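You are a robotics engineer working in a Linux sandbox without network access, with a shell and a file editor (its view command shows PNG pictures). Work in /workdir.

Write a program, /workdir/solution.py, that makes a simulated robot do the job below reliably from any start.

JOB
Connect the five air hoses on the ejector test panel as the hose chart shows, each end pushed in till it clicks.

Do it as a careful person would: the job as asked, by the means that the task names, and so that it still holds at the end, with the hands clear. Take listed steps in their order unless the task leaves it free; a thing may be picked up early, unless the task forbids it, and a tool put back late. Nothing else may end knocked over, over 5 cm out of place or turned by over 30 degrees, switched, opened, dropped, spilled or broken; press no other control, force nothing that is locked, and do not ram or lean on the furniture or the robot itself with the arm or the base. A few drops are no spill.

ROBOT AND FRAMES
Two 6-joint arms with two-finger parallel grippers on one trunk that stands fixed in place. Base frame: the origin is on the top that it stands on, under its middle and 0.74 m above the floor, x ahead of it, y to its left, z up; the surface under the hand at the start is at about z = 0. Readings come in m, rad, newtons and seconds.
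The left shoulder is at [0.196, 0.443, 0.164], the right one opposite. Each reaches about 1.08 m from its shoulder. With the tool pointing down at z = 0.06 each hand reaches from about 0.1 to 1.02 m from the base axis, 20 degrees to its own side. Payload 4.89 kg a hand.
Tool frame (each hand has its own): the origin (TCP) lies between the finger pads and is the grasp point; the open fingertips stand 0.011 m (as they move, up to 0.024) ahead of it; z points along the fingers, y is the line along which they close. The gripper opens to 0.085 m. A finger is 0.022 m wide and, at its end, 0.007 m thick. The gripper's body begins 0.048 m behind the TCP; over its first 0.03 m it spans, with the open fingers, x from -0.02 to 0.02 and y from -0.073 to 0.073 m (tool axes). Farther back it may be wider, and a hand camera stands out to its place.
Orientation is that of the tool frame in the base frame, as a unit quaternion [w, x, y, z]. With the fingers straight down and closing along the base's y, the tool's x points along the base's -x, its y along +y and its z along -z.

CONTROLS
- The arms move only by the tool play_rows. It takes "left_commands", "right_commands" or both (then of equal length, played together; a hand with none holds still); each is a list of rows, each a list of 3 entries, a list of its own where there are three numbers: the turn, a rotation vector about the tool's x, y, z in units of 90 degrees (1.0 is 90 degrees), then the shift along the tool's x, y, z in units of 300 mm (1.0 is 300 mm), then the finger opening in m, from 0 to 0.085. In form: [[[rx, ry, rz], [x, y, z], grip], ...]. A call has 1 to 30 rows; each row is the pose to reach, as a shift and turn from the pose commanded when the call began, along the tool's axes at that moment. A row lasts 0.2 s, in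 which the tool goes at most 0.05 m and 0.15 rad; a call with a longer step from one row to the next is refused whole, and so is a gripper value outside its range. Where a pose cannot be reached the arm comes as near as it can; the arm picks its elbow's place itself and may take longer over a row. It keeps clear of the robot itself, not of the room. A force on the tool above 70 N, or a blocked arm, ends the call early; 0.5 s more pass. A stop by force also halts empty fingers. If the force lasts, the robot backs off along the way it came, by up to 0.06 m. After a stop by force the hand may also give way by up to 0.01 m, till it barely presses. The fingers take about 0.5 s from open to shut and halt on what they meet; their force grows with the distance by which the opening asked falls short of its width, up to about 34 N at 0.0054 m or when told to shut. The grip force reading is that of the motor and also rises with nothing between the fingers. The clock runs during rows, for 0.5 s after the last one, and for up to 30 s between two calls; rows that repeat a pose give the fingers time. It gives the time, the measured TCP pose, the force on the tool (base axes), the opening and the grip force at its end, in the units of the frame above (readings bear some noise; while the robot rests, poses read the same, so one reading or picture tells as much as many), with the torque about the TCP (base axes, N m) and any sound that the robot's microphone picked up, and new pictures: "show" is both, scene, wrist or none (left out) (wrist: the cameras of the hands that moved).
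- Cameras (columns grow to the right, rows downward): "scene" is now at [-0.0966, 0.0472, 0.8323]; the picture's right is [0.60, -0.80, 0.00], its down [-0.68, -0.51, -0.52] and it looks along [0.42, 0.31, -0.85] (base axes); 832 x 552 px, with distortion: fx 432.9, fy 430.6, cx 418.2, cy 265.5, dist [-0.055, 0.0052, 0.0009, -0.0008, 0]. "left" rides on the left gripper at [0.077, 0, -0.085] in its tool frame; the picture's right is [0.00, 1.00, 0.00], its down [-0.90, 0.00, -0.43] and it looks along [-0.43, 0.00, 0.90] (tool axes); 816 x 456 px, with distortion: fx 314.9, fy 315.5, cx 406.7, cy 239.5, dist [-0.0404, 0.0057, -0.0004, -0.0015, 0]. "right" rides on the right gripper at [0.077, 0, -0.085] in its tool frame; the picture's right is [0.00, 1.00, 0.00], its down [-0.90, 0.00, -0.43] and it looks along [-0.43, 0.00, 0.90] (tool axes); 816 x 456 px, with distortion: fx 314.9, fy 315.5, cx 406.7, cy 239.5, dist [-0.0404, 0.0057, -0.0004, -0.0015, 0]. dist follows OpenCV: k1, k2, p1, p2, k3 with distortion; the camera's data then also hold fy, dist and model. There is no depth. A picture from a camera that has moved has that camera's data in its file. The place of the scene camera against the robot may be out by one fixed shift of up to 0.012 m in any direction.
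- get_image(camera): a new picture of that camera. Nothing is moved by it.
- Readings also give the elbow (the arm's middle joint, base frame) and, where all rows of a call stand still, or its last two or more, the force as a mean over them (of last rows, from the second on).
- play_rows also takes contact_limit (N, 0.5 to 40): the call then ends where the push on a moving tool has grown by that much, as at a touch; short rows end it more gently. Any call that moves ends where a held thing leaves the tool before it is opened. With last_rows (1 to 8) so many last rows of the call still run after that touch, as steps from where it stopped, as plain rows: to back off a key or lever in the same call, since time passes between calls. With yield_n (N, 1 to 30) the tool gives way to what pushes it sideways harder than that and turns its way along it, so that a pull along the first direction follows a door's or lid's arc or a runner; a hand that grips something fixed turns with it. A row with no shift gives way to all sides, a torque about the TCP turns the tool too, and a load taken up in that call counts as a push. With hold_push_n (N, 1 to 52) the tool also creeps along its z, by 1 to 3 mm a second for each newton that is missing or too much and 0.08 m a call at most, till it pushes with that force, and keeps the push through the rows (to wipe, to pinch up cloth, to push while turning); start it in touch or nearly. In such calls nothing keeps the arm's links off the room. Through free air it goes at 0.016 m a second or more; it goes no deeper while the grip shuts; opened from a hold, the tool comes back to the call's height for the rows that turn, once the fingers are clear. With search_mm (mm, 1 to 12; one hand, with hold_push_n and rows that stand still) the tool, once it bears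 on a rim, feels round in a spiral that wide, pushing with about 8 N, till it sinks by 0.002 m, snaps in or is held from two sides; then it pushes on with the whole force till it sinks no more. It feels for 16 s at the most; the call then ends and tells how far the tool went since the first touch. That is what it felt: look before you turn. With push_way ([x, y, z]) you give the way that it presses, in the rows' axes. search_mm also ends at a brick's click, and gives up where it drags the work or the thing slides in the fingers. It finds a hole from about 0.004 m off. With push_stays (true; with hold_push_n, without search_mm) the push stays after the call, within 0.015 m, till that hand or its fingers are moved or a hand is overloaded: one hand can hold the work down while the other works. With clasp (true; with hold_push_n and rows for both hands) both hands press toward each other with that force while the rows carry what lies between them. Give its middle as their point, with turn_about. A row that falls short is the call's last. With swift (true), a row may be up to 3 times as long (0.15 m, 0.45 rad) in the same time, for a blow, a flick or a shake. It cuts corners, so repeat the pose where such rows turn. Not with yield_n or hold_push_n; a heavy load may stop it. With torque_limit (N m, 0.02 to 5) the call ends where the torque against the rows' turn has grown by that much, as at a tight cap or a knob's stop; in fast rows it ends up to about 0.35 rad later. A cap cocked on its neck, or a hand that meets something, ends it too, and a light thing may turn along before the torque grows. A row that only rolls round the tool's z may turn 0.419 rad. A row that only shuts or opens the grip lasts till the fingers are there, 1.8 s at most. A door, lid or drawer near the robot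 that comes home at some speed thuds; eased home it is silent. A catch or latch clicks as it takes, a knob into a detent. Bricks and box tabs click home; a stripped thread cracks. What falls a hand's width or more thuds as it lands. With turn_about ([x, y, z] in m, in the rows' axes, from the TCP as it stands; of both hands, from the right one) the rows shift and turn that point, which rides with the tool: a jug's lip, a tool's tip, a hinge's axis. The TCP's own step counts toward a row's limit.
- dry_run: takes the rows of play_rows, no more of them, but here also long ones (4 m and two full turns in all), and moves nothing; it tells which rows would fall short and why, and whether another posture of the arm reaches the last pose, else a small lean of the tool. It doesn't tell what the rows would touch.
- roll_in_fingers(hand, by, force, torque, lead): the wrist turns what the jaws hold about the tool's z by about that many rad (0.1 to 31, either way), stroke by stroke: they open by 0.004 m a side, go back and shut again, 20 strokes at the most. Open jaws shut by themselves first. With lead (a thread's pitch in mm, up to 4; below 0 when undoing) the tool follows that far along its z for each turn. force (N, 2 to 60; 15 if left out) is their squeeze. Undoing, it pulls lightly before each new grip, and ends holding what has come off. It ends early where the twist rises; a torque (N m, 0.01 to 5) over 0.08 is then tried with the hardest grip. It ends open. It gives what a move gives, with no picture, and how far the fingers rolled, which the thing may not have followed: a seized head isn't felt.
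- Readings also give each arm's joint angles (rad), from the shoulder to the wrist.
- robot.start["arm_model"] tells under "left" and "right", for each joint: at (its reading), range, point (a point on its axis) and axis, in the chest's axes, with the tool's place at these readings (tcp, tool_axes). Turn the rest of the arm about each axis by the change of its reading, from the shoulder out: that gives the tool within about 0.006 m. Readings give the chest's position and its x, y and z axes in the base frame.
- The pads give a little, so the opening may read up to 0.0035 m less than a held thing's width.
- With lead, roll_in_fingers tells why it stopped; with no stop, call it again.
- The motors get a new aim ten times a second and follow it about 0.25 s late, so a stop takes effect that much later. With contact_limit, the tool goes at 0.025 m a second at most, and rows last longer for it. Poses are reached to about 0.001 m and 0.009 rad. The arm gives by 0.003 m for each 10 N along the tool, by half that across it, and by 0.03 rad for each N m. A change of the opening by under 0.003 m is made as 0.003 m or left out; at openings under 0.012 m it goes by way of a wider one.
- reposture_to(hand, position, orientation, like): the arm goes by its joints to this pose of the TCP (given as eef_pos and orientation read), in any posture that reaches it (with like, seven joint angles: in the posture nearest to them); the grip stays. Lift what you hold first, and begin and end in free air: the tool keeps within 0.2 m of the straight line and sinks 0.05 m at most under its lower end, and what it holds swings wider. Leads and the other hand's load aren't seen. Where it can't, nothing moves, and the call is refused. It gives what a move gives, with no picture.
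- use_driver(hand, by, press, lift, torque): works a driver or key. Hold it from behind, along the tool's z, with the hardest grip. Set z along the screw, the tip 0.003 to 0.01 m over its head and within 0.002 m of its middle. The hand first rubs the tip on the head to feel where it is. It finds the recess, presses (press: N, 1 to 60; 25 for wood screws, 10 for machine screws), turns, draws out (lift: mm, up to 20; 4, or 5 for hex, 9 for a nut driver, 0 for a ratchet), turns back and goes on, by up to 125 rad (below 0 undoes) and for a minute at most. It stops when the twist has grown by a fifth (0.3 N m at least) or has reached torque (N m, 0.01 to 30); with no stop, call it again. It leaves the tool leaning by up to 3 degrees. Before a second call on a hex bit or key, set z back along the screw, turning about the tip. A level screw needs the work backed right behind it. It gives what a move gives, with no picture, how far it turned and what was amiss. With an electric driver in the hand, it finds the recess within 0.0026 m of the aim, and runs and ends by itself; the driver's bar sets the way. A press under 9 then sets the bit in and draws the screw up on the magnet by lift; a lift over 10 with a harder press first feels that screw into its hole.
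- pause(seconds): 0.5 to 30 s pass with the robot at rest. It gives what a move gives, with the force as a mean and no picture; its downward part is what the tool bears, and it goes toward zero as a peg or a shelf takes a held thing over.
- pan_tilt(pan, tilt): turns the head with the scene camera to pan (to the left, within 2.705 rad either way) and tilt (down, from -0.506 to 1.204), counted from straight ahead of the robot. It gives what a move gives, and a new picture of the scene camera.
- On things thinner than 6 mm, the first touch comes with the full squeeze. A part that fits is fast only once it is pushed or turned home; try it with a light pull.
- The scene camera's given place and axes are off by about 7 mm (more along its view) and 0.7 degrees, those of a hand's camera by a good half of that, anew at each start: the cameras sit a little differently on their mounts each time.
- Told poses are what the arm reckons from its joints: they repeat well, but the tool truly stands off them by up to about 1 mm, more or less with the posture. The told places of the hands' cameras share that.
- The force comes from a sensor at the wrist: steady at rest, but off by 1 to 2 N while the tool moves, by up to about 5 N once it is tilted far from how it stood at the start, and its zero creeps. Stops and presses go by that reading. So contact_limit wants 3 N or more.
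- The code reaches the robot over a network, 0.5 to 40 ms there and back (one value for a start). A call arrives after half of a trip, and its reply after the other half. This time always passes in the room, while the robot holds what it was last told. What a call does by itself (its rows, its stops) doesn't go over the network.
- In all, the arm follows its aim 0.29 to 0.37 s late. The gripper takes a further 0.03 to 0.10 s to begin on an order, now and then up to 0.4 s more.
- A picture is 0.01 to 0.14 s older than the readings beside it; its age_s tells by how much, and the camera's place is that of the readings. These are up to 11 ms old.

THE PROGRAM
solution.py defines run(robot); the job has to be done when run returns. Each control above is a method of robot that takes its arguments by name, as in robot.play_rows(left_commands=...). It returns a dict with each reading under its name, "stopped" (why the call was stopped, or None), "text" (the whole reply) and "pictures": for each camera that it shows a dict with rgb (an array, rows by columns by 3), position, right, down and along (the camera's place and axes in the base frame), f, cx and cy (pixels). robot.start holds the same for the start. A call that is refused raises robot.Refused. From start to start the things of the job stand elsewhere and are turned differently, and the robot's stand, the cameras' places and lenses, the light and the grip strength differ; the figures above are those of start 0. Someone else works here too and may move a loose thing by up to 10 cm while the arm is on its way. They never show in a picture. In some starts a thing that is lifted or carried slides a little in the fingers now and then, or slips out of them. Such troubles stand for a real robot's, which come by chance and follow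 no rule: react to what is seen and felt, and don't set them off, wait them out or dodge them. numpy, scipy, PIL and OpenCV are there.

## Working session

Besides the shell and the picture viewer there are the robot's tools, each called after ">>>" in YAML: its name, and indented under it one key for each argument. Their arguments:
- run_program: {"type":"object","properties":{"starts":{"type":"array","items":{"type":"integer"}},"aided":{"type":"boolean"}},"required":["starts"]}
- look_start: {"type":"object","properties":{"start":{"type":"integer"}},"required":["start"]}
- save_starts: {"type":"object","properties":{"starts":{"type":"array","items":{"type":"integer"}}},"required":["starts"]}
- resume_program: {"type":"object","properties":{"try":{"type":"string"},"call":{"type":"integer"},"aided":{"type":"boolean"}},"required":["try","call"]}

Start 0 reads:
time_s: 0.0
left_eef_pos: [0.1534, 0.6679, 0.3261]
left_orientation: [0.0, 0.0, 1.0, -0.001]
left_contact_force: [0.0, 0.0, 0.0]
left_moment: [0.0, 0.0, 0.0]
left_grip_width: 0.0852
left_gripper_force: 0.1
left_joint angles: [-1.74, -0.651, 0.0, 2.053, 1.4, 1.571, -1.742]
left_elbow: [0.1099, 0.167, 0.5019]
right_eef_pos: [0.3848, 0.0515, 0.3386]
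right_orientation: [0.001, 0.0, 1.0, 0.0]
right_contact_force: [0.0, 0.0, 0.0]
right_moment: [0.0, 0.0, 0.0]
right_grip_width: 0.0852
right_gripper_force: 0.0
right_joint angles: [0.731, 0.152, 0.0, 1.428, 1.581, 1.573, 0.731]
right_elbow: [0.1031, -0.372, 0.5841]
chest position: [-0.0001, 0.0, 0.1642]
chest axes: [[1.0, 0.0, 0.0], [0.0, 1.0, 0.0], [0.0, 0.0, 1.0]]
head pan, tilt: [0.641, 1.019]
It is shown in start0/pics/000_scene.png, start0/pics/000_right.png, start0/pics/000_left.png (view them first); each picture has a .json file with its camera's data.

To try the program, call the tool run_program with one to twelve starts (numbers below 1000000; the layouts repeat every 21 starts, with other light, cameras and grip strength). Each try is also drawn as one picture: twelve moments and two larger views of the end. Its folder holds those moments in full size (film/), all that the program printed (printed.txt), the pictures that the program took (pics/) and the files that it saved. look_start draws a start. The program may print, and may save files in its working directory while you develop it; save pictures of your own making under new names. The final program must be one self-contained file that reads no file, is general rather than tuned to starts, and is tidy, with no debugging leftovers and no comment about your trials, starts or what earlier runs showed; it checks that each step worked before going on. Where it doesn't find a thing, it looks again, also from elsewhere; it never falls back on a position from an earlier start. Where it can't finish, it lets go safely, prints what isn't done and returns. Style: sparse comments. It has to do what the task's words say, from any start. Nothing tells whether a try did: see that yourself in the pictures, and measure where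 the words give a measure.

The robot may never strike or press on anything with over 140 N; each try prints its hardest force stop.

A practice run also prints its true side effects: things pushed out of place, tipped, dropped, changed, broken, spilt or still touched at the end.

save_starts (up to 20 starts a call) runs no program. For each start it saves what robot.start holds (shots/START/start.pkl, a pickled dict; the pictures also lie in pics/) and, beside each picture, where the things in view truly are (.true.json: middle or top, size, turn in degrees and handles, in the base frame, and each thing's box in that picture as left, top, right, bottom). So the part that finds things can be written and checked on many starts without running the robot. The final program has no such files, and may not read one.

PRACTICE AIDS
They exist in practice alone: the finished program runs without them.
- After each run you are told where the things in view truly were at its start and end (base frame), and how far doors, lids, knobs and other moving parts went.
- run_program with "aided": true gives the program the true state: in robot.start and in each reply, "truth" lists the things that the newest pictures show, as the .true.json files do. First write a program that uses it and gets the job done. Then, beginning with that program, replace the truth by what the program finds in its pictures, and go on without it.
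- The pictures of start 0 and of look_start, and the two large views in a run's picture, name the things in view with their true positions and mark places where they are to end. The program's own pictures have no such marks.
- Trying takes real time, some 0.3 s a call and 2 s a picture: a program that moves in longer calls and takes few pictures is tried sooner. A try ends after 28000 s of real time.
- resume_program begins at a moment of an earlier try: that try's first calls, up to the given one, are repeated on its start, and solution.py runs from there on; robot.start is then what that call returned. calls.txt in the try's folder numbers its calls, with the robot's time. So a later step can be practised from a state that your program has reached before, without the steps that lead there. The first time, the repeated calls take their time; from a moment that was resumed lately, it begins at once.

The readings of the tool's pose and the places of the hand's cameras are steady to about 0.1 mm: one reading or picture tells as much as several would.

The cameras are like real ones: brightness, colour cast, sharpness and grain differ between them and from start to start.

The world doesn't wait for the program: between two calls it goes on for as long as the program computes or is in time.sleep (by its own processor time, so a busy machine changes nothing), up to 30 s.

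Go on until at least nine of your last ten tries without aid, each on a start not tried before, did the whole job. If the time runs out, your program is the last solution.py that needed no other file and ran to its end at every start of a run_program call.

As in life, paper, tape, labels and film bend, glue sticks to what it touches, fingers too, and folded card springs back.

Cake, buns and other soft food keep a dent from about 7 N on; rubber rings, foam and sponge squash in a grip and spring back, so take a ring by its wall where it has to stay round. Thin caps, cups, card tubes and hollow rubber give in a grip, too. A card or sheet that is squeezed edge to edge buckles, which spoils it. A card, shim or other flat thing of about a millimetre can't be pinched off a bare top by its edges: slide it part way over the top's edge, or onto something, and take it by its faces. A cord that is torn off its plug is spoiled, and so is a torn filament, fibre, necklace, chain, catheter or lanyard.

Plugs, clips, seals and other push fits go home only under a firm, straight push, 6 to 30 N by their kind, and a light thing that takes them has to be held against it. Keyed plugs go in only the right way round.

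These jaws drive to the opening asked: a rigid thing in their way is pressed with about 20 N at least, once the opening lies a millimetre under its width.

```bash
cd /workdir; ls -laR . | head -50; cat start0/pics/*.json; nproc; free -g; python3 -V; python3 -c "import cv2, scipy, numpy; print(cv2.__version__, scipy.__version__, numpy.__version__)"; pip list 2>/dev/null
```

```text
.:
total 16
drwxr-xr-x  4 agent agent 4096 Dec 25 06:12 .
drwxr-xr-x 22 root  root  4096 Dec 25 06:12 ..
drwxr-xr-x  2 agent agent 4096 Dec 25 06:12 pics
drwxr-xr-x  3 agent agent 4096 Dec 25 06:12 start0

./pics:
total 8
drwxr-xr-x 2 agent agent 4096 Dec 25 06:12 .
drwxr-xr-x 4 agent agent 4096 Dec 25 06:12 ..

./start0:
total 12
drwxr-xr-x 3 agent agent 4096 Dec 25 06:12 .
drwxr-xr-x 4 agent agent 4096 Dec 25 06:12 ..
drwxr-xr-x 2 agent agent 4096 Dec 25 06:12 pics

./start0/pics:
total 1712
drwxr-xr-x 2 agent agent   4096 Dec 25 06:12 .
drwxr-xr-x 3 agent agent   4096 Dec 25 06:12 ..
-rw-r--r-- 1 agent agent    275 Jan  1  1970 000_left.json
-rw-r--r-- 1 agent agent 536828 Jan  1  1970 000_left.png
-rw-r--r-- 1 agent agent    275 Jan  1  1970 000_right.json
-rw-r--r-- 1 agent agent 577803 Jan  1  1970 000_right.png
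-rw-r--r-- 1 agent agent    276 Jan  1  1970 000_scene.json
-rw-r--r-- 1 agent agent 609216 Jan  1  1970 000_scene.png
{"position": [0.0774, 0.6678, 0.4103], "right": [-0.0011, 1.0, 0.0006], "down": [0.9028, 0.0007, 0.4303], "along": [0.4303, 0.0011, -0.9028], "f": 314.9, "cx": 406.7, "cy": 239.5, "fy": 315.5, "dist": [-0.0404, 0.0057, -0.0004, -0.0015, 0], "model": "radial", "age_s": 0.035}{"position": [0.3076, 0.0521, 0.4233], "right": [-0.0018, 1.0, 0.0011], "down": [0.9021, 0.0011, 0.4315], "along": [0.4315, 0.0017, -0.9021], "f": 314.9, "cx": 406.7, "cy": 239.5, "fy": 315.5, "dist": [-0.0404, 0.0057, -0.0004, -0.0015, 0], "model": "radial", "age_s": 0.041}{"position": [-0.0966, 0.0472, 0.8323], "right": [0.5979, -0.8016, 0.0], "down": [-0.6824, -0.509, -0.5246], "along": [0.4205, 0.3137, -0.8513], "f": 432.9, "cx": 418.2, "cy": 265.5, "fy": 430.6, "dist": [-0.055, 0.0052, 0.0009, -0.0008, 0], "model": "radial", "age_s": 0.045}2
               total        used        free      shared  buff/cache   available
Mem:               3           0           3           0           0           3
Swap:              0           0           0
Python 3.13.15
4.12.0 1.16.1 2.3.5
```

View /workdir/start0/pics/000_scene.png

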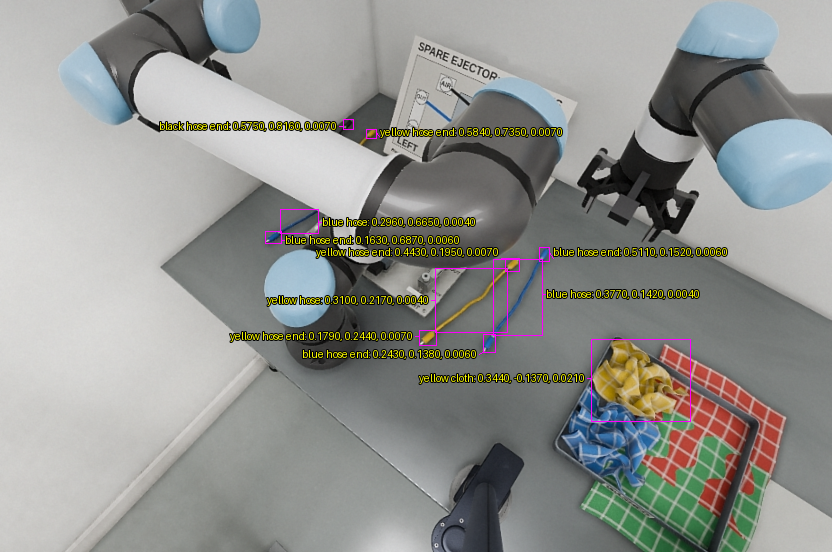

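View /workdir/start0/pics/000_right.png

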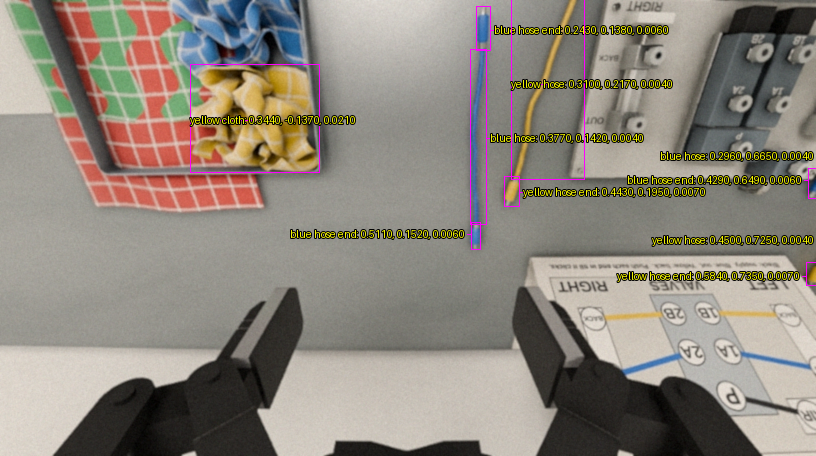

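View /workdir/start0/pics/000_left.png

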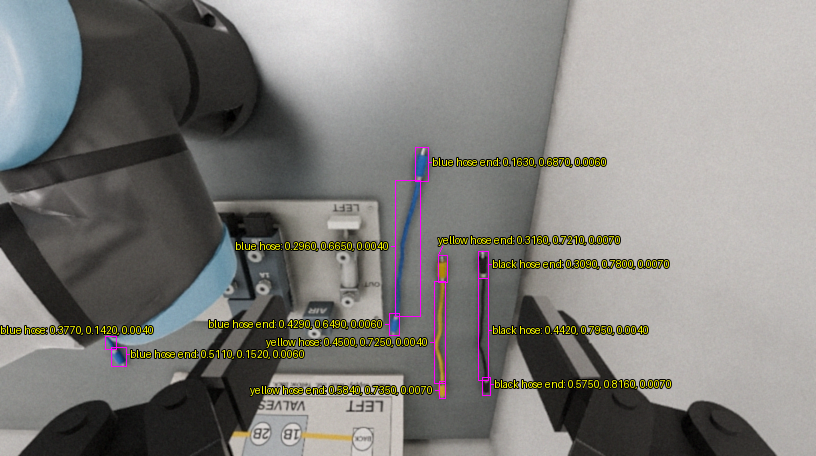

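>>> save_starts:
  starts: [0,1,2,3,4,5,6,7,8,9,10,11,12,13,14,15,16,17,18,19]

```text
shots/0: start.pkl, pics/000_scene.true.json, pics/000_right.true.json, pics/000_left.true.json
shots/1: start.pkl, pics/000_scene.true.json, pics/000_right.true.json, pics/000_left.true.json
shots/2: start.pkl, pics/000_scene.true.json, pics/000_right.true.json, pics/000_left.true.json
shots/3: start.pkl, pics/000_scene.true.json, pics/000_right.true.json, pics/000_left.true.json
shots/4: start.pkl, pics/000_scene.true.json, pics/000_right.true.json, pics/000_left.true.json
shots/5: start.pkl, pics/000_scene.true.json, pics/000_right.true.json, pics/000_left.true.json
shots/6: start.pkl, pics/000_scene.true.json, pics/000_right.true.json, pics/000_left.true.json
shots/7: start.pkl, pics/000_scene.true.json, pics/000_right.true.json, pics/000_left.true.json
shots/8: start.pkl, pics/000_scene.true.json, pics/000_right.true.json, pics/000_left.true.json
shots/9: start.pkl, pics/000_scene.true.json, pics/000_right.true.json, pics/000_left.true.json
shots/10: start.pkl, pics/000_scene.true.json, pics/000_right.true.json, pics/000_left.true.json
shots/11: start.pkl, pics/000_scene.true.json, pics/000_right.true.json, pics/000_left.true.json
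shots/12: start.pkl, pics/000_scene.true.json, pics/000_right.true.json, pics/000_left.true.json
shots/13: start.pkl, pics/000_scene.true.json, pics/000_right.true.json, pics/000_left.true.json
shots/14: start.pkl, pics/000_scene.true.json, pics/000_right.true.json, pics/000_left.true.json
shots/15: start.pkl, pics/000_scene.true.json, pics/000_right.true.json, pics/000_left.true.json
shots/16: start.pkl, pics/000_scene.true.json, pics/000_right.true.json, pics/000_left.true.json
shots/17: start.pkl, pics/000_scene.true.json, pics/000_right.true.json, pics/000_left.true.json
shots/18: start.pkl, pics/000_scene.true.json, pics/000_right.true.json, pics/000_left.true.json
shots/19: start.pkl, pics/000_scene.true.json, pics/000_right.true.json, pics/000_left.true.json
```

```bash
cd /workdir; ls -R shots | head -40; cat shots/0/pics/*true.json | head -150
```

```text
shots:
0
1
10
11
12
13
14
15
16
17
18
19
2
3
4
5
6
7
8
9

shots/0:
pics
start.pkl

shots/0/pics:
000_left.json
000_left.png
000_left.true.json
000_right.json
000_right.png
000_right.true.json
000_scene.json
000_scene.png
000_scene.true.json

shots/1:
pics
start.pkl
{"time_s": 0.0, "things": [{"name": "black hose", "centre": [0.442, 0.795, 0.004], "corners": [[0.553, 0.813, 0.006], [0.331, 0.783, 0.006], [0.331, 0.783, 0.006], [0.553, 0.813, 0.006]], "top_z": 0.006, "box": [478, 278, 488, 380]}, {"name": "black hose end", "centre": [0.309, 0.78, 0.007], "size": [0.013, 0.013, 0.036], "yaw": -82.0, "tilt": 90, "foot_top_z": [0.0, 0.013], "box": [478, 251, 488, 278]}, {"name": "black hose end", "centre": [0.575, 0.816, 0.007], "size": [0.013, 0.013, 0.036], "yaw": -82.0, "tilt": 90, "foot_top_z": [0.0, 0.013], "box": [482, 377, 490, 395]}, {"name": "blue hose", "centre": [0.296, 0.665, 0.004], "corners": [[0.185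, 0.684, 0.006], [0.185, 0.684, 0.006], [0.407, 0.652, 0.006], [0.407, 0.652, 0.006]], "top_z": 0.006, "box": [395, 180, 420, 316]}, {"name": "blue hose end", "centre": [0.163, 0.687, 0.006], "size": [0.013, 0.013, 0.036], "yaw": -98.0, "tilt": 90, "foot_top_z": [-0.001, 0.014], "box": [415, 147, 428, 181]}, {"name": "blue hose end", "centre": [0.429, 0.649, 0.006], "size": [0.013, 0.013, 0.036], "yaw": -98.0, "tilt": 90, "foot_top_z": [-0.001, 0.014], "box": [389, 313, 399, 335]}, {"name": "yellow hose", "centre": [0.45, 0.725, 0.004], "corners": [[0.562, 0.734, 0.006], [0.338, 0.722, 0.006], [0.338, 0.722, 0.006], [0.562, 0.734, 0.006]], "top_z": 0.006, "box": [434, 281, 445, 383]}, {"name": "yellow hose end", "centre": [0.316, 0.721, 0.007], "size": [0.013, 0.013, 0.036], "yaw": -87.0, "tilt": 90, "foot_top_z": [0.0, 0.013], "box": [438, 255, 447, 282]}, {"name": "yellow hose end", "centre": [0.584, 0.735, 0.007], "size": [0.013, 0.013, 0.036], "yaw": -87.0, "tilt": 90, "foot_top_z": [0.0, 0.013], "box": [439, 381, 445, 398]}, {"name": "blue hose", "centre": [0.377, 0.142, 0.004], "corners": [[0.489, 0.151, 0.006], [0.265, 0.139, 0.006], [0.265, 0.139, 0.006], [0.489, 0.151, 0.006]], "top_z": 0.006, "box": [105, 336, 116, 349]}, {"name": "blue hose end", "centre": [0.243, 0.138, 0.006], "size": [0.013, 0.013, 0.036], "yaw": -87.0, "tilt": 90, "foot_top_z": [-0.001, 0.014]}, {"name": "blue hose end", "centre": [0.511, 0.152, 0.006], "size": [0.013, 0.013, 0.036], "yaw": -87.0, "tilt": 90, "foot_top_z": [-0.001, 0.014], "box": [111, 347, 126, 366]}, {"name": "yellow hose", "centre": [0.31, 0.217, 0.004], "corners": [[0.201, 0.24, 0.006], [0.201, 0.24, 0.006], [0.421, 0.199, 0.006], [0.421, 0.199, 0.006]], "top_z": 0.006}, {"name": "yellow hose end", "centre": [0.179, 0.244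, 0.007], "size": [0.013, 0.013, 0.036], "yaw": -100.0, "tilt": 90, "foot_top_z": [0.0, 0.013]}, {"name": "yellow hose end", "centre": [0.443, 0.195, 0.007], "size": [0.013, 0.013, 0.036], "yaw": -100.0, "tilt": 90, "foot_top_z": [0.0, 0.013]}, {"name": "yellow cloth", "centre": [0.344, -0.137, 0.021], "corners": [[0.396, -0.063, 0.014], [0.292, -0.062, 0.03], [0.294, -0.196, 0.005], [0.382, -0.23, 0.014]], "top_z": 0.055, "own_corners": [[0.382, -0.096, 0.055], [0.292, -0.062, 0.03], [0.294, -0.196, 0.005], [0.382, -0.23, 0.014]], "lies_open": 0.29}]}{"time_s": 0.0, "things": [{"name": "black hose", "centre": [0.442, 0.795, 0.004], "corners": [[0.553, 0.813, 0.006], [0.331, 0.783, 0.006], [0.331, 0.783, 0.006], [0.553, 0.813, 0.006]], "top_z": 0.006}, {"name": "black hose end", "centre": [0.309, 0.78, 0.007], "size": [0.013, 0.013, 0.036], "yaw": -82.0, "tilt": 90, "foot_top_z": [0.0, 0.013]}, {"name": "black hose end", "centre": [0.575, 0.816, 0.007], "size": [0.013, 0.013, 0.036], "yaw": -82.0, "tilt": 90, "foot_top_z": [0.0, 0.013]}, {"name": "blue hose", "centre": [0.296, 0.665, 0.004], "corners": [[0.185, 0.684, 0.006], [0.185, 0.684, 0.006], [0.407, 0.652, 0.006], [0.407, 0.652, 0.006]], "top_z": 0.006, "box": [826, 146, 840, 170]}, {"name": "blue hose end", "centre": [0.163, 0.687, 0.006], "size": [0.013, 0.013, 0.036], "yaw": -98.0, "tilt": 90, "foot_top_z": [-0.001, 0.014]}, {"name": "blue hose end", "centre": [0.429, 0.649, 0.006], "size": [0.013, 0.013, 0.036], "yaw": -98.0, "tilt": 90, "foot_top_z": [-0.001, 0.014], "box": [808, 168, 834, 198]}, {"name": "yellow hose", "centre": [0.45, 0.725, 0.004], "corners": [[0.562, 0.734, 0.006], [0.338, 0.722, 0.006], [0.338, 0.722, 0.006], [0.562, 0.734, 0.006]], "top_z": 0.006, "box": [818, 212, 840, 264]}, {"name":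 "yellow hose end", "centre": [0.316, 0.721, 0.007], "size": [0.013, 0.013, 0.036], "yaw": -87.0, "tilt": 90, "foot_top_z": [0.0, 0.013]}, {"name": "yellow hose end", "centre": [0.584, 0.735, 0.007], "size": [0.013, 0.013, 0.036], "yaw": -87.0, "tilt": 90, "foot_top_z": [0.0, 0.013], "box": [806, 262, 825, 285]}, {"name": "blue hose", "centre": [0.377, 0.142, 0.004], "corners": [[0.489, 0.151, 0.006], [0.265, 0.139, 0.006], [0.265, 0.139, 0.006], [0.489, 0.151, 0.006]], "top_z": 0.006, "box": [470, 49, 486, 224]}, {"name": "blue hose end", "centre": [0.243, 0.138, 0.006], "size": [0.013, 0.013, 0.036], "yaw": -87.0, "tilt": 90, "foot_top_z": [-0.001, 0.014], "box": [476, 6, 490, 50]}, {"name": "blue hose end", "centre": [0.511, 0.152, 0.006], "size": [0.013, 0.013, 0.036], "yaw": -87.0, "tilt": 90, "foot_top_z": [-0.001, 0.014], "box": [471, 222, 480, 249]}, {"name": "yellow hose", "centre": [0.31, 0.217, 0.004], "corners": [[0.201, 0.24, 0.006], [0.201, 0.24, 0.006], [0.421, 0.199, 0.006], [0.421, 0.199, 0.006]], "top_z": 0.006, "box": [511, -12, 584, 179]}, {"name": "yellow hose end", "centre": [0.179, 0.244, 0.007], "size": [0.013, 0.013, 0.036], "yaw": -100.0, "tilt": 90, "foot_top_z": [0.0, 0.013]}, {"name": "yellow hose end", "centre": [0.443, 0.195, 0.007], "size": [0.013, 0.013, 0.036], "yaw": -100.0, "tilt": 90, "foot_top_z": [0.0, 0.013], "box": [504, 176, 519, 206]}, {"name": "yellow cloth", "centre": [0.344, -0.137, 0.021], "corners": [[0.396, -0.063, 0.014], [0.292, -0.062, 0.03], [0.294, -0.196, 0.005], [0.382, -0.23, 0.014]], "top_z": 0.055, "own_corners": [[0.382, -0.096, 0.055], [0.292, -0.062, 0.03], [0.294, -0.196, 0.005], [0.382, -0.23, 0.014]], "lies_open": 0.29, "box": [190, 64, 319, 172]}]}{"time_s": 0.0, "things": [{"name": "black hose", "centre":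 [0.442, 0.795, 0.004], "corners": [[0.553, 0.813, 0.006], [0.331, 0.783, 0.006], [0.331, 0.783, 0.006], [0.553, 0.813, 0.006]], "top_z": 0.006}, {"name": "black hose end", "centre": [0.309, 0.78, 0.007], "size": [0.013, 0.013, 0.036], "yaw": -82.0, "tilt": 90, "foot_top_z": [0.0, 0.013]}, {"name": "black hose end", "centre": [0.575, 0.816, 0.007], "size": [0.013, 0.013, 0.036], "yaw": -82.0, "tilt": 90, "foot_top_z": [0.0, 0.013], "box": [343, 119, 353, 129]}, {"name": "blue hose", "centre": [0.296, 0.665, 0.004], "corners": [[0.185, 0.684, 0.006], [0.185, 0.684, 0.006], [0.407, 0.652, 0.006], [0.407, 0.652, 0.006]], "top_z": 0.006, "box": [280, 209, 318, 233]}, {"name": "blue hose end", "centre": [0.163, 0.687, 0.006], "size": [0.013, 0.013, 0.036], "yaw": -98.0, "tilt": 90, "foot_top_z": [-0.001, 0.014], "box": [265, 231, 281, 243]}, {"name": "blue hose end", "centre": [0.429, 0.649, 0.006], "size": [0.013, 0.013, 0.036], "yaw": -98.0, "tilt": 90, "foot_top_z": [-0.001, 0.014]}, {"name": "yellow hose", "centre": [0.45, 0.725, 0.004], "corners": [[0.562, 0.734, 0.006], [0.338, 0.722, 0.006], [0.338, 0.722, 0.006], [0.562, 0.734, 0.006]], "top_z": 0.006}, {"name": "yellow hose end", "centre": [0.316, 0.721, 0.007], "size": [0.013, 0.013, 0.036], "yaw": -87.0, "tilt": 90, "foot_top_z": [0.0, 0.013]}, {"name": "yellow hose end", "centre": [0.584, 0.735, 0.007], "size": [0.013, 0.013, 0.036], "yaw": -87.0, "tilt": 90, "foot_top_z": [0.0, 0.013], "box": [366, 129, 376, 138]}, {"name": "blue hose", "centre": [0.377, 0.142, 0.004], "corners": [[0.489, 0.151, 0.006], [0.265, 0.139, 0.006], [0.265, 0.139, 0.006], [0.489, 0.151, 0.006]], "top_z": 0.006, "box": [493, 259, 542, 335]}, {"name": "blue hose end", "centre": [0.243, 0.138, 0.006], "size": [0.013, 0.013, 0.036], "yaw":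 -87.0, "tilt": 90, "foot_top_z": [-0.001, 0.014], "box": [483, 334, 495, 352]}, {"name": "blue hose end", "centre": [0.511, 0.152, 0.006], "size": [0.013, 0.013, 0.036], "yaw": -87.0, "tilt": 90, "foot_top_z": [-0.001, 0.014], "box": [539, 247, 549, 261]}, {"name": "yellow hose", "centre": [0.31, 0.217, 0.004], "corners": [[0.201, 0.24, 0.006], [0.201, 0.24, 0.006], [0.421, 0.199, 0.006], [0.421, 0.199, 0.006]], "top_z": 0.006, "box": [435, 268, 507, 332]}, {"name": "yellow hose end", "centre": [0.179, 0.244, 0.007], "size": [0.013, 0.013, 0.036], "yaw": -100.0, "tilt": 90, "foot_top_z": [0.0, 0.013], "box": [419, 330, 436, 345]}, {"name": "yellow hose end", "centre": [0.443, 0.195, 0.007], "size": [0.013, 0.013, 0.036], "yaw": -100.0, "tilt": 90, "foot_top_z": [0.0, 0.013], "box": [505, 258, 519, 271]}, {"name": "yellow cloth", "centre": [0.344, -0.137, 0.021], "corners": [[0.396, -0.063, 0.014], [0.292, -0.062, 0.03], [0.294, -0.196, 0.005], [0.382, -0.23, 0.014]], "top_z": 0.055, "own_corners": [[0.382, -0.096, 0.055], [0.292, -0.062, 0.03], [0.294, -0.196, 0.005], [0.382, -0.23, 0.014]], "lies_open": 0.29, "box": [591, 339, 690, 421]}]}
```

>>> save_starts:
  starts: [20,21,22,42]

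```text
shots/20: start.pkl, pics/000_scene.true.json, pics/000_right.true.json, pics/000_left.true.json
shots/21: start.pkl, pics/000_scene.true.json, pics/000_right.true.json, pics/000_left.true.json
shots/22: start.pkl, pics/000_scene.true.json, pics/000_right.true.json, pics/000_left.true.json
shots/42: start.pkl, pics/000_scene.true.json, pics/000_right.true.json, pics/000_left.true.json
```

```bash
cd /workdir; mkdir -p dev; cat > dev/mont.py <<'E'
import sys, cv2, numpy as np
def mont(files, out, cols=2, scale=1.0, labels=None):
    ims=[cv2.imread(f) if isinstance(f,str) else f for f in files]
    ims=[cv2.resize(i,None,fx=scale,fy=scale,interpolation=cv2.INTER_AREA if scale<1 else cv2.INTER_CUBIC) for i in ims]
    h=max(i.shape[0] for i in ims); w=max(i.shape[1] for i in ims)
    rows=(len(ims)+cols-1)//cols
    M=np.zeros((rows*h,cols*w,3),np.uint8)
    for k,i in enumerate(ims):
        r,c=divmod(k,cols); M[r*h:r*h+i.shape[0],c*w:c*w+i.shape[1]]=i
        if labels: cv2.putText(M,str(labels[k]),(c*w+5,r*h+20),0,0.6,(0,0,255),2)
    cv2.imwrite(out,M)
if __name__=='__main__':
    mont(sys.argv[4:],sys.argv[1],int(sys.argv[2]),float(sys.argv[3]),[f[-28:] for f in sys.argv[4:]])
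E
python3 dev/mont.py dev/m1.png 3 0.75 shots/{1,2,3,4,5,6,7,8,9}/pics/000_scene.png
python3 - <<'E'
import pickle,numpy as np
s=pickle.load(open('/workdir/shots/0/start.pkl','rb'))
for k,v in s.items():
    if k=='pictures':
        for c,p in v.items(): print(c,{a:(b.shape if hasattr(b,'shape') and b.ndim>1 else b) for a,b in p.items()})
    else: print(k,':',repr(v)[:3000])
E
```

```text
stopped : None
text : 'time_s: 0.0\nleft_eef_pos: [0.1534, 0.6679, 0.3261]\nleft_orientation: [0.0, 0.0, 1.0, -0.001]\nleft_contact_force: [0.0, 0.0, 0.0]\nleft_moment: [0.0, 0.0, 0.0]\nleft_grip_width: 0.0852\nleft_gripper_force: 0.1\nleft_joint angles: [-1.74, -0.651, 0.0, 2.053, 1.4, 1.571, -1.742]\nleft_elbow: [0.1099, 0.167, 0.5019]\nright_eef_pos: [0.3848, 0.0515, 0.3386]\nright_orientation: [0.001, 0.0, 1.0, 0.0]\nright_contact_force: [0.0, 0.0, 0.0]\nright_moment: [0.0, 0.0, 0.0]\nright_grip_width: 0.0852\nright_gripper_force: 0.0\nright_joint angles: [0.731, 0.152, 0.0, 1.428, 1.581, 1.573, 0.731]\nright_elbow: [0.1031, -0.372, 0.5841]\nchest position: [-0.0001, 0.0, 0.1642]\nchest axes: [[1.0, 0.0, 0.0], [0.0, 1.0, 0.0], [0.0, 0.0, 1.0]]\nhead pan, tilt: [0.641, 1.019]'
time_s : 0.0
left_eef_pos : [0.1534, 0.6679, 0.3261]
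left_orientation : [0.0, 0.0, 1.0, -0.001]
left_contact_force : [0.0, 0.0, 0.0]
left_moment : [0.0, 0.0, 0.0]
left_grip_width : 0.0852
left_gripper_force : 0.1
left_joint angles : [-1.74, -0.651, 0.0, 2.053, 1.4, 1.571, -1.742]
left_elbow : [0.1099, 0.167, 0.5019]
right_eef_pos : [0.3848, 0.0515, 0.3386]
right_orientation : [0.001, 0.0, 1.0, 0.0]
right_contact_force : [0.0, 0.0, 0.0]
right_moment : [0.0, 0.0, 0.0]
right_grip_width : 0.0852
right_gripper_force : 0.0
right_joint angles : [0.731, 0.152, 0.0, 1.428, 1.581, 1.573, 0.731]
right_elbow : [0.1031, -0.372, 0.5841]
chest position : [-0.0001, 0.0, 0.1642]
chest axes : [[1.0, 0.0, 0.0], [0.0, 1.0, 0.0], [0.0, 0.0, 1.0]]
head pan, tilt : [0.641, 1.019]
scene {'position': array([-0.0966,  0.0472,  0.8323]), 'right': array([ 0.5979, -0.8016,  0.    ]), 'down': array([-0.6824, -0.509 , -0.5246]), 'along': array([ 0.4205,  0.3137, -0.8513]), 'f': 432.9, 'cx': 418.2, 'cy': 265.5, 'fy': 430.6, 'dist': array([-0.055 ,  0.0052,  0.0009, -0.0008,  0.    ]), 'model': 'radial', 'age_s': 0.045, 'rgb': (552, 832, 3)}
right {'position': array([0.3076, 0.0521, 0.4233]), 'right': array([-0.0018,  1.    ,  0.0011]), 'down': array([0.9021, 0.0011, 0.4315]), 'along': array([ 0.4315,  0.0017, -0.9021]), 'f': 314.9, 'cx': 406.7, 'cy': 239.5, 'fy': 315.5, 'dist': array([-0.0404,  0.0057, -0.0004, -0.0015,  0.    ]), 'model': 'radial', 'age_s': 0.041, 'rgb': (456, 816, 3)}
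left {'position': array([0.0774, 0.6678, 0.4103]), 'right': array([-1.1e-03,  1.0e+00,  6.0e-04]), 'down': array([9.028e-01, 7.000e-04, 4.303e-01]), 'along': array([ 0.4303,  0.0011, -0.9028]), 'f': 314.9, 'cx': 406.7, 'cy': 239.5, 'fy': 315.5, 'dist': array([-0.0404,  0.0057, -0.0004, -0.0015,  0.    ]), 'model': 'radial', 'age_s': 0.035, 'rgb': (456, 816, 3)}
arm_model : {'left': {'at': [-1.74062, -0.65153, 0.0, 2.05268, 1.4001, 1.5708, -1.74131], 'range': [[-2.96706, 2.96706], [-1.65806, 1.95477], [0.0, 0.0], [0.03491, 2.86234], [-1.15192, 4.76475], [-2.96706, 2.96706], [-3.05433, 3.05433]], 'point': [[0.06, 0.42, 0.0], [0.196, 0.4433, 0.0], [0.196, 0.4433, 0.0], [0.1104, 0.1672, 0.338], [0.0452, 0.548, 0.4042], [0.1703, 0.5694, 0.4042], [0.1534, 0.6679, 0.3041]], 'axis': [[0.0, 0.0, -1.0], [-0.9856, -0.169, 0.0], [0.0, 0.0, 0.0], [-0.9856, -0.169, 0.0], [0.9856, 0.169, 0.0], [-0.169, 0.9856, -0.001], [-0.0001, 0.001, 1.0]], 'slides': [False, False, False, False, False, False, False], 'tcp': [0.1535, 0.6678, 0.162], 'tool_axes': [[-1.0, 0.0006, -0.0001], [0.0006, 1.0, -0.001], [0.0001, -0.001, -1.0]]}, 'right': {'at': [0.73182, 0.15237, 0.0, 1.42733, 1.58074, 1.57202, 0.73199], 'range': [[-2.96706, 2.96706], [-1.65806, 1.95477], [0.0, 0.0], [0.03491, 2.86234], [-1.15192, 4.76475], [-2.96706, 2.96706], [-3.05433, 3.05433]], 'point': [[0.06, -0.42, 0.0], [-0.0322, -0.3173, 0.0], [-0.0322, -0.3173, 0.0], [0.1033, -0.3717, 0.4201], [0.3949, -0.1097, 0.4166], [0.3101, -0.0152, 0.4166], [0.3846, 0.0516, 0.3167]], 'axis': [[0.0, 0.0, 1.0], [-0.6683, 0.7439, 0.0], [0.0, 0.0, 0.0], [-0.6683, 0.7439, 0.0], [0.6683, -0.7439, 0.0], [-0.7439, -0.6683, -0.0009], [0.0015, -0.0003, -1.0]], 'slides': [False, False, False, False, False, False, False], 'tcp': [0.3848, 0.0515, 0.1746], 'tool_axes':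 [[-1.0, 0.0001, -0.0015], [0.0001, 1.0, -0.0003], [0.0015, -0.0003, -1.0]]}}
```

View /workdir/dev/m1.png

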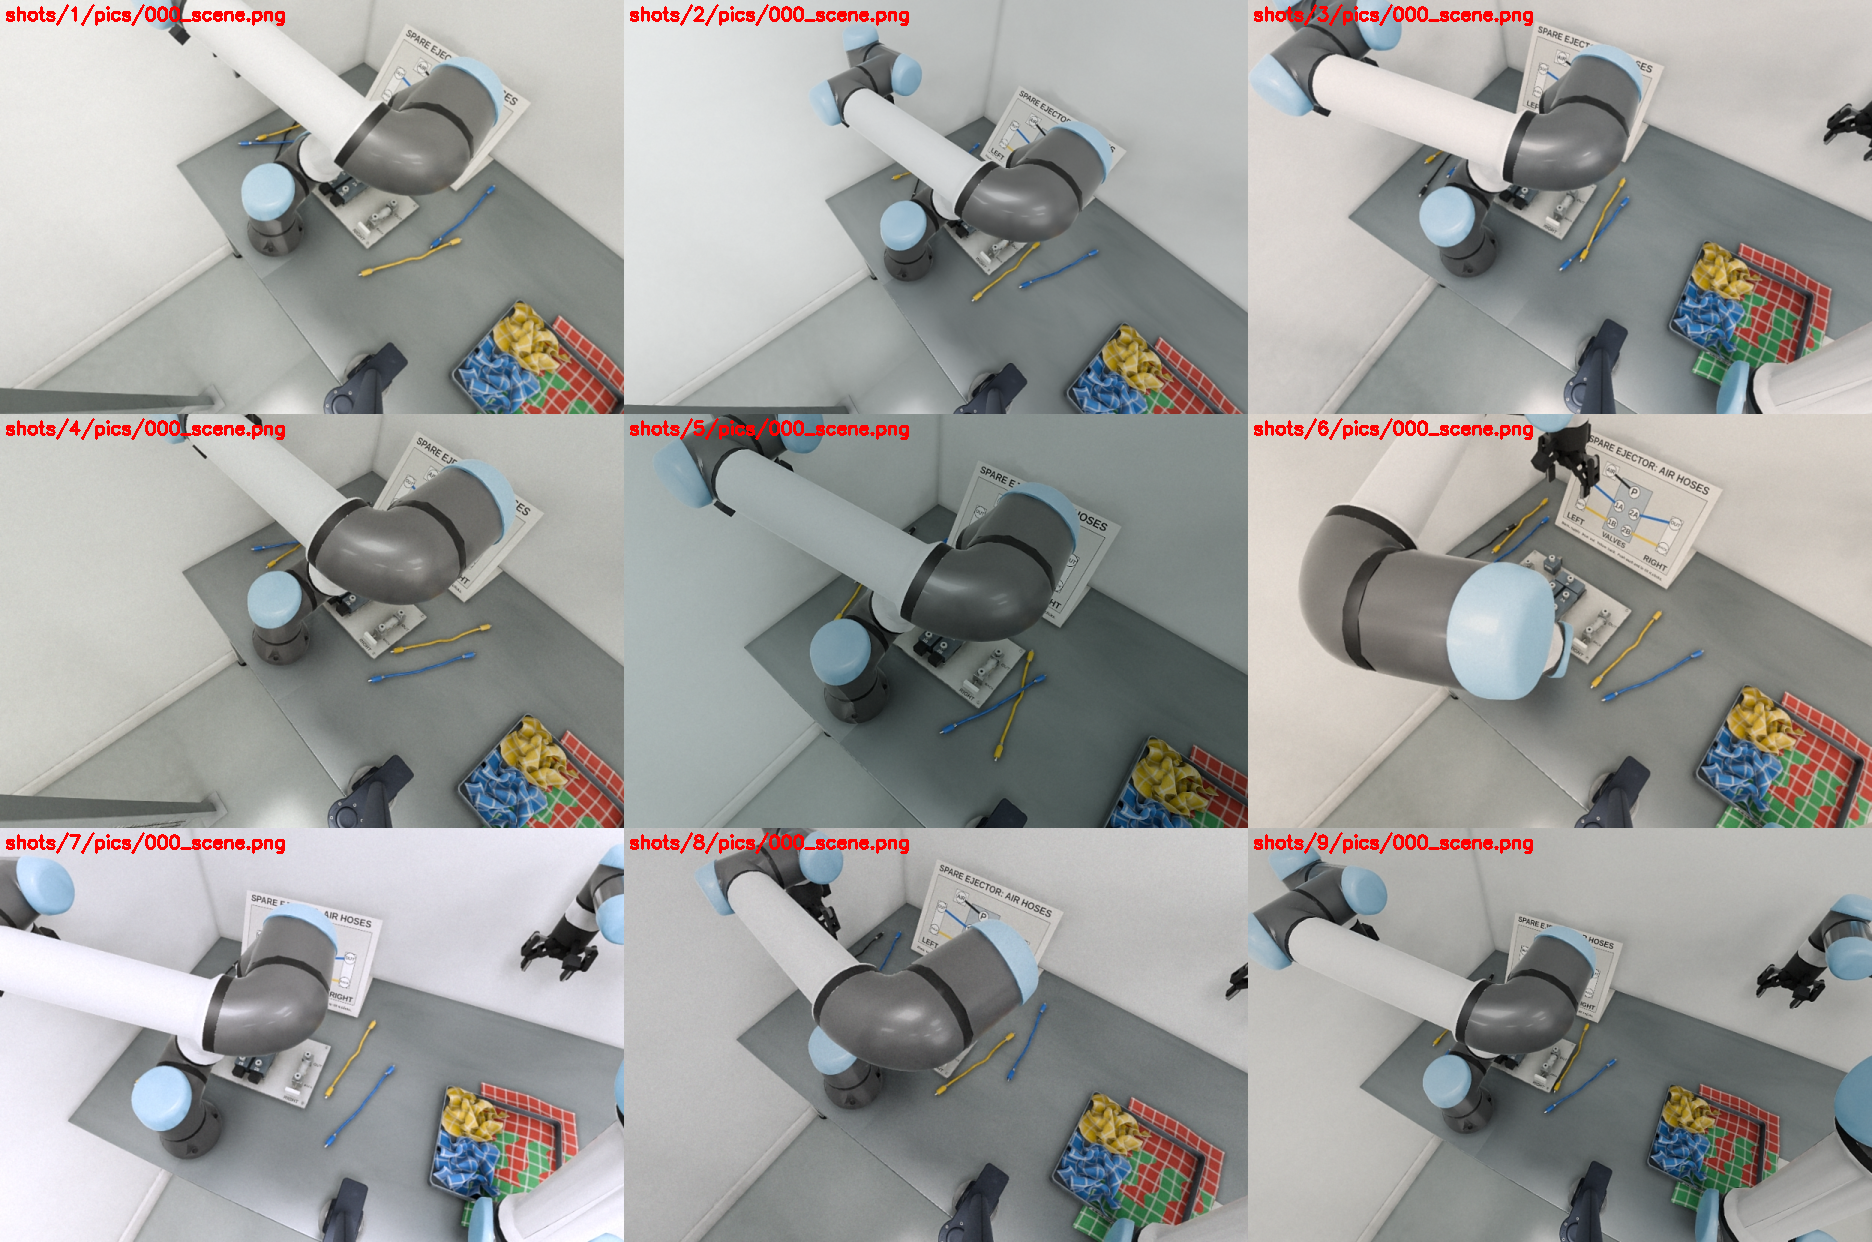

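```bash
cd /workdir; python3 dev/mont.py dev/m2.png 3 0.75 shots/{1,2,3,4,5,6,7,8,9,10,11,12}/pics/000_left.png;  python3 dev/mont.py dev/m3.png 3 0.75 shots/{1,2,3,4,5,6,7,8,9,10,11,12}/pics/000_right.png
python3 - <<'E'
import pickle,numpy as np,json
for i in list(range(23))+[42]:
    s=pickle.load(open(f'/workdir/shots/{i}/start.pkl','rb'))
    print(i,s['left_eef_pos'],s['left_orientation'],s['left_joint angles'],s['right_eef_pos'],s['right_orientation'],s['chest position'],s['head pan, tilt'])
    p=s['pictures']
    print('    ',p['scene']['position'],p['scene']['f'],p['left']['f'],p['right']['f'],p['left']['rgb'].shape)
E
```

```text
0 [0.1534, 0.6679, 0.3261] [0.0, 0.0, 1.0, -0.001] [-1.74, -0.651, 0.0, 2.053, 1.4, 1.571, -1.742] [0.3848, 0.0515, 0.3386] [0.001, 0.0, 1.0, 0.0] [-0.0001, 0.0, 0.1642] [0.641, 1.019]
     [-0.0966  0.0472  0.8323] 432.9 314.9 314.9 (456, 816, 3)
1 [0.1407, 0.6584, 0.3634] [0.0, 0.0, 1.0, 0.0] [-1.806, -0.668, 0.0, 1.96, 1.29, 1.571, -1.806] [0.6533, -0.2822, 0.2718] [0.0, 0.0, 1.0, 0.0] [0.0, 0.0001, 0.1639] [0.874, 1.047]
     [-0.1107  0.0589  0.8301] 454.0 314.9 314.9 (456, 816, 3)
2 [0.155, 0.6697, 0.2743] [0.0, 0.0, 1.0, 0.001] [-1.733, -0.661, 0.0, 2.19, 1.531, 1.569, -1.733] [0.6538, -0.2819, 0.2741] [0.001, 0.0, 1.0, 0.0] [0.0001, 0.0, 0.1639] [0.904, 0.937]
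     [-0.1073  0.0671  0.8391] 381.2 314.9 314.9 (456, 816, 3)
3 [0.141, 0.6594, 0.3062] [0.0, 0.0, 1.0, 0.0] [-1.803, -0.698, 0.0, 2.119, 1.421, 1.571, -1.803] [0.6535, -0.282, 0.2722] [0.0, 0.0, 1.0, 0.0] [0.0002, 0.0, 0.1641] [0.562, 1.028]
     [-0.0937  0.0417  0.8316] 433.6 314.9 314.9 (456, 816, 3)
4 [0.1717, 0.6859, 0.3117] [0.0, -0.001, 1.0, 0.0] [-1.656, -0.586, 0.0, 2.066, 1.48, 1.571, -1.655] [0.6535, -0.282, 0.2719] [0.0, 0.0, 1.0, 0.0] [-0.0002, -0.0001, 0.164] [0.908, 1.049]
     [-0.1128  0.0603  0.8299] 449.7 314.9 314.9 (456, 816, 3)
5 [0.1475, 0.6633, 0.3245] [0.0, 0.0, 1.0, 0.0] [-1.77, -0.672, 0.0, 2.063, 1.391, 1.571, -1.77] [0.6534, -0.2817, 0.2715] [-0.001, 0.0, 1.0, 0.0] [0.0, -0.0001, 0.1639] [0.7, 0.951]
     [-0.0954  0.0543  0.8379] 481.2 314.9 314.9 (456, 816, 3)
6 [0.4034, 0.4443, 0.3283] [0.0, 0.001, 1.0, 0.001] [-0.469, -0.422, 0.0, 1.946, 1.524, 1.573, -0.469] [0.6533, -0.2816, 0.2719] [0.0, 0.0, 1.0, 0.0] [-0.0001, -0.0, 0.164] [0.674, 1.011]
     [-0.0976  0.0498  0.8331] 464.0 314.9 314.9 (456, 816, 3)
7 [0.1419, 0.6594, 0.3453] [0.0, 0.0, 1.0, -0.001] [-1.799, -0.675, 0.0, 2.009, 1.332, 1.571, -1.798] [0.6534, -0.2821, 0.272] [0.0, 0.0, 1.0, 0.0] [0.0, -0.0002, 0.164] [0.374, 0.955]
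     [-0.0817  0.0307  0.8376] 439.2 314.9 314.9 (456, 816, 3)
8 [0.2437, 0.6398, 0.2775] [0.0, 0.0, 1.0, 0.0] [-1.361, -0.597, 0.0, 2.157, 1.56, 1.571, -1.361] [0.6531, -0.2818, 0.2778] [0.001, 0.0, 1.0, 0.001] [-0.0001, 0.0, 0.1639] [0.625, 1.0]
     [-0.0946  0.0471  0.8339] 441.2 314.9 314.9 (456, 816, 3)
9 [0.1627, 0.6766, 0.3606] [0.0, -0.001, 1.0, 0.002] [-1.696, -0.602, 0.0, 1.946, 1.347, 1.571, -1.695] [0.6535, -0.2824, 0.2715] [0.0, 0.001, 1.0, 0.0] [0.0001, 0.0001, 0.1641] [0.468, 0.941]
     [-0.0841  0.0384  0.8387] 367.3 314.9 314.9 (456, 816, 3)
10 [0.148, 0.6645, 0.3639] [0.0, -0.002, 1.0, 0.001] [-1.768, -0.648, 0.0, 1.953, 1.307, 1.571, -1.765] [0.6536, -0.2819, 0.272] [0.0, 0.0, 1.0, 0.0] [0.0001, -0.0001, 0.164] [0.885, 1.065]
     [-0.1123  0.0582  0.8288] 377.8 314.9 314.9 (456, 816, 3)
11 [0.1485, 0.6641, 0.2982] [-0.001, 0.0, 1.0, 0.001] [-1.765, -0.681, 0.0, 2.135, 1.457, 1.573, -1.765] [0.6532, -0.2814, 0.2719] [0.0, 0.0, 1.0, 0.0] [0.0001, -0.0001, 0.164] [0.89, 1.094]
     [-0.1143  0.0566  0.8266] 392.3 314.9 314.9 (456, 816, 3)
12 [0.1512, 0.6659, 0.3226] [0.0, 0.0, 1.0, 0.001] [-1.754, -0.663, 0.0, 2.066, 1.405, 1.571, -1.754] [0.6533, -0.2828, 0.2716] [0.0, 0.0, 1.0, -0.001] [-0.0001, 0.0, 0.1639] [0.651, 0.843]
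     [-0.0869  0.0557  0.8474] 394.1 314.9 314.9 (456, 816, 3)
13 [0.1626, 0.6762, 0.2702] [0.001, 0.0, 1.0, 0.0] [-1.698, -0.632, 0.0, 2.189, 1.557, 1.569, -1.698] [0.6534, -0.2818, 0.272] [0.0, 0.0, 1.0, 0.0] [-0.0, -0.0, 0.1639] [0.822, 0.84]
     [-0.0972  0.0674  0.8477] 430.4 314.9 314.9 (456, 816, 3)
14 [0.139, 0.6583, 0.324] [0.001, -0.001, 1.0, 0.0] [-1.815, -0.696, 0.0, 2.072, 1.375, 1.569, -1.815] [0.3854, 0.0491, 0.3647] [0.001, 0.0, 1.0, 0.001] [0.0001, -0.0001, 0.164] [1.028, 1.031]
     [-0.1197  0.0668  0.8313] 421.7 314.9 314.9 (456, 816, 3)
15 [0.3843, 0.4672, 0.2903] [0.001, -0.001, 1.0, 0.002] [-0.564, -0.471, 0.0, 2.07, 1.6, 1.573, -0.562] [0.5137, -0.2823, 0.2722] [0.0, 0.0, 1.0, 0.0] [0.0, -0.0, 0.1639] [0.726, 1.089]
     [-0.1052  0.0487  0.827 ] 481.2 314.9 314.9 (456, 816, 3)
16 [0.1587, 0.6723, 0.3077] [0.0, 0.0, 1.0, 0.0] [-1.716, -0.641, 0.0, 2.096, 1.456, 1.571, -1.716] [0.6536, -0.2819, 0.2724] [0.0, 0.0, 1.0, 0.0] [0.0, 0.0001, 0.164] [0.555, 0.892]
     [-0.0847  0.0467  0.8429] 370.7 314.9 314.9 (456, 816, 3)
17 [0.2688, 0.6594, 0.2714] [0.0, 0.001, 1.0, 0.0] [-1.288, -0.497, 0.0, 2.131, 1.632, 1.571, -1.29] [0.6535, -0.2822, 0.2714] [0.0, 0.0, 1.0, 0.0] [-0.0, -0.0, 0.164] [0.717, 1.117]
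     [-0.1067  0.0465  0.8249] 473.2 314.9 314.9 (456, 816, 3)
18 [0.1374, 0.657, 0.3031] [-0.001, 0.0, 1.0, -0.001] [-1.82, -0.71, 0.0, 2.129, 1.419, 1.573, -1.82] [0.6534, -0.2818, 0.2718] [0.0, 0.0, 1.0, 0.0] [0.0001, 0.0002, 0.1639] [0.845, 0.941]
     [-0.1035  0.0636  0.8387] 457.3 314.9 314.9 (456, 816, 3)
19 [0.1483, 0.6636, 0.2928] [0.0, 0.0, 1.0, -0.001] [-1.765, -0.681, 0.0, 2.147, 1.464, 1.573, -1.766] [0.6533, -0.2821, 0.2723] [0.0, 0.0, 1.0, -0.001] [-0.0001, -0.0, 0.164] [0.742, 1.082]
     [-0.1056  0.0499  0.8275] 459.5 314.9 314.9 (456, 816, 3)
20 [0.1643, 0.6775, 0.2966] [0.0, 0.0, 1.0, 0.0] [-1.689, -0.621, 0.0, 2.119, 1.497, 1.571, -1.689] [0.5129, -0.2819, 0.272] [0.0, 0.0, 1.0, 0.0] [-0.0002, 0.0001, 0.164] [0.539, 0.869]
     [-0.0827  0.0464  0.845 ] 380.6 314.9 314.9 (456, 816, 3)
21 [0.1445, 0.6615, 0.3036] [0.0, -0.002, 1.0, 0.0] [-1.785, -0.689, 0.0, 2.122, 1.433, 1.571, -1.782] [0.3845, 0.0585, 0.2964] [0.0, 0.0, 1.0, 0.001] [0.0001, -0.0, 0.1639] [0.846, 0.899]
     [-0.1017  0.0661  0.8423] 367.8 314.9 314.9 (456, 816, 3)
22 [0.161, 0.6743, 0.3519] [0.0, 0.0, 1.0, 0.0] [-1.705, -0.613, 0.0, 1.972, 1.358, 1.571, -1.705] [0.6533, -0.2823, 0.272] [0.0, 0.0, 1.0, 0.0] [-0.0, -0.0001, 0.1641] [0.52, 0.913]
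     [-0.0843  0.0432  0.8411] 368.4 314.9 314.9 (456, 816, 3)
42 [0.4001, 0.4422, 0.2603] [0.0, 0.001, 1.0, 0.001] [-0.468, -0.426, 0.0, 2.122, 1.696, 1.573, -0.469] [0.386, 0.0417, 0.3617] [0.0, 0.0, 1.0, 0.0] [0.0003, -0.0001, 0.1641] [0.567, 1.028]
     [-0.0939  0.0421  0.8316] 430.2 314.9 314.9 (456, 816, 3)
```

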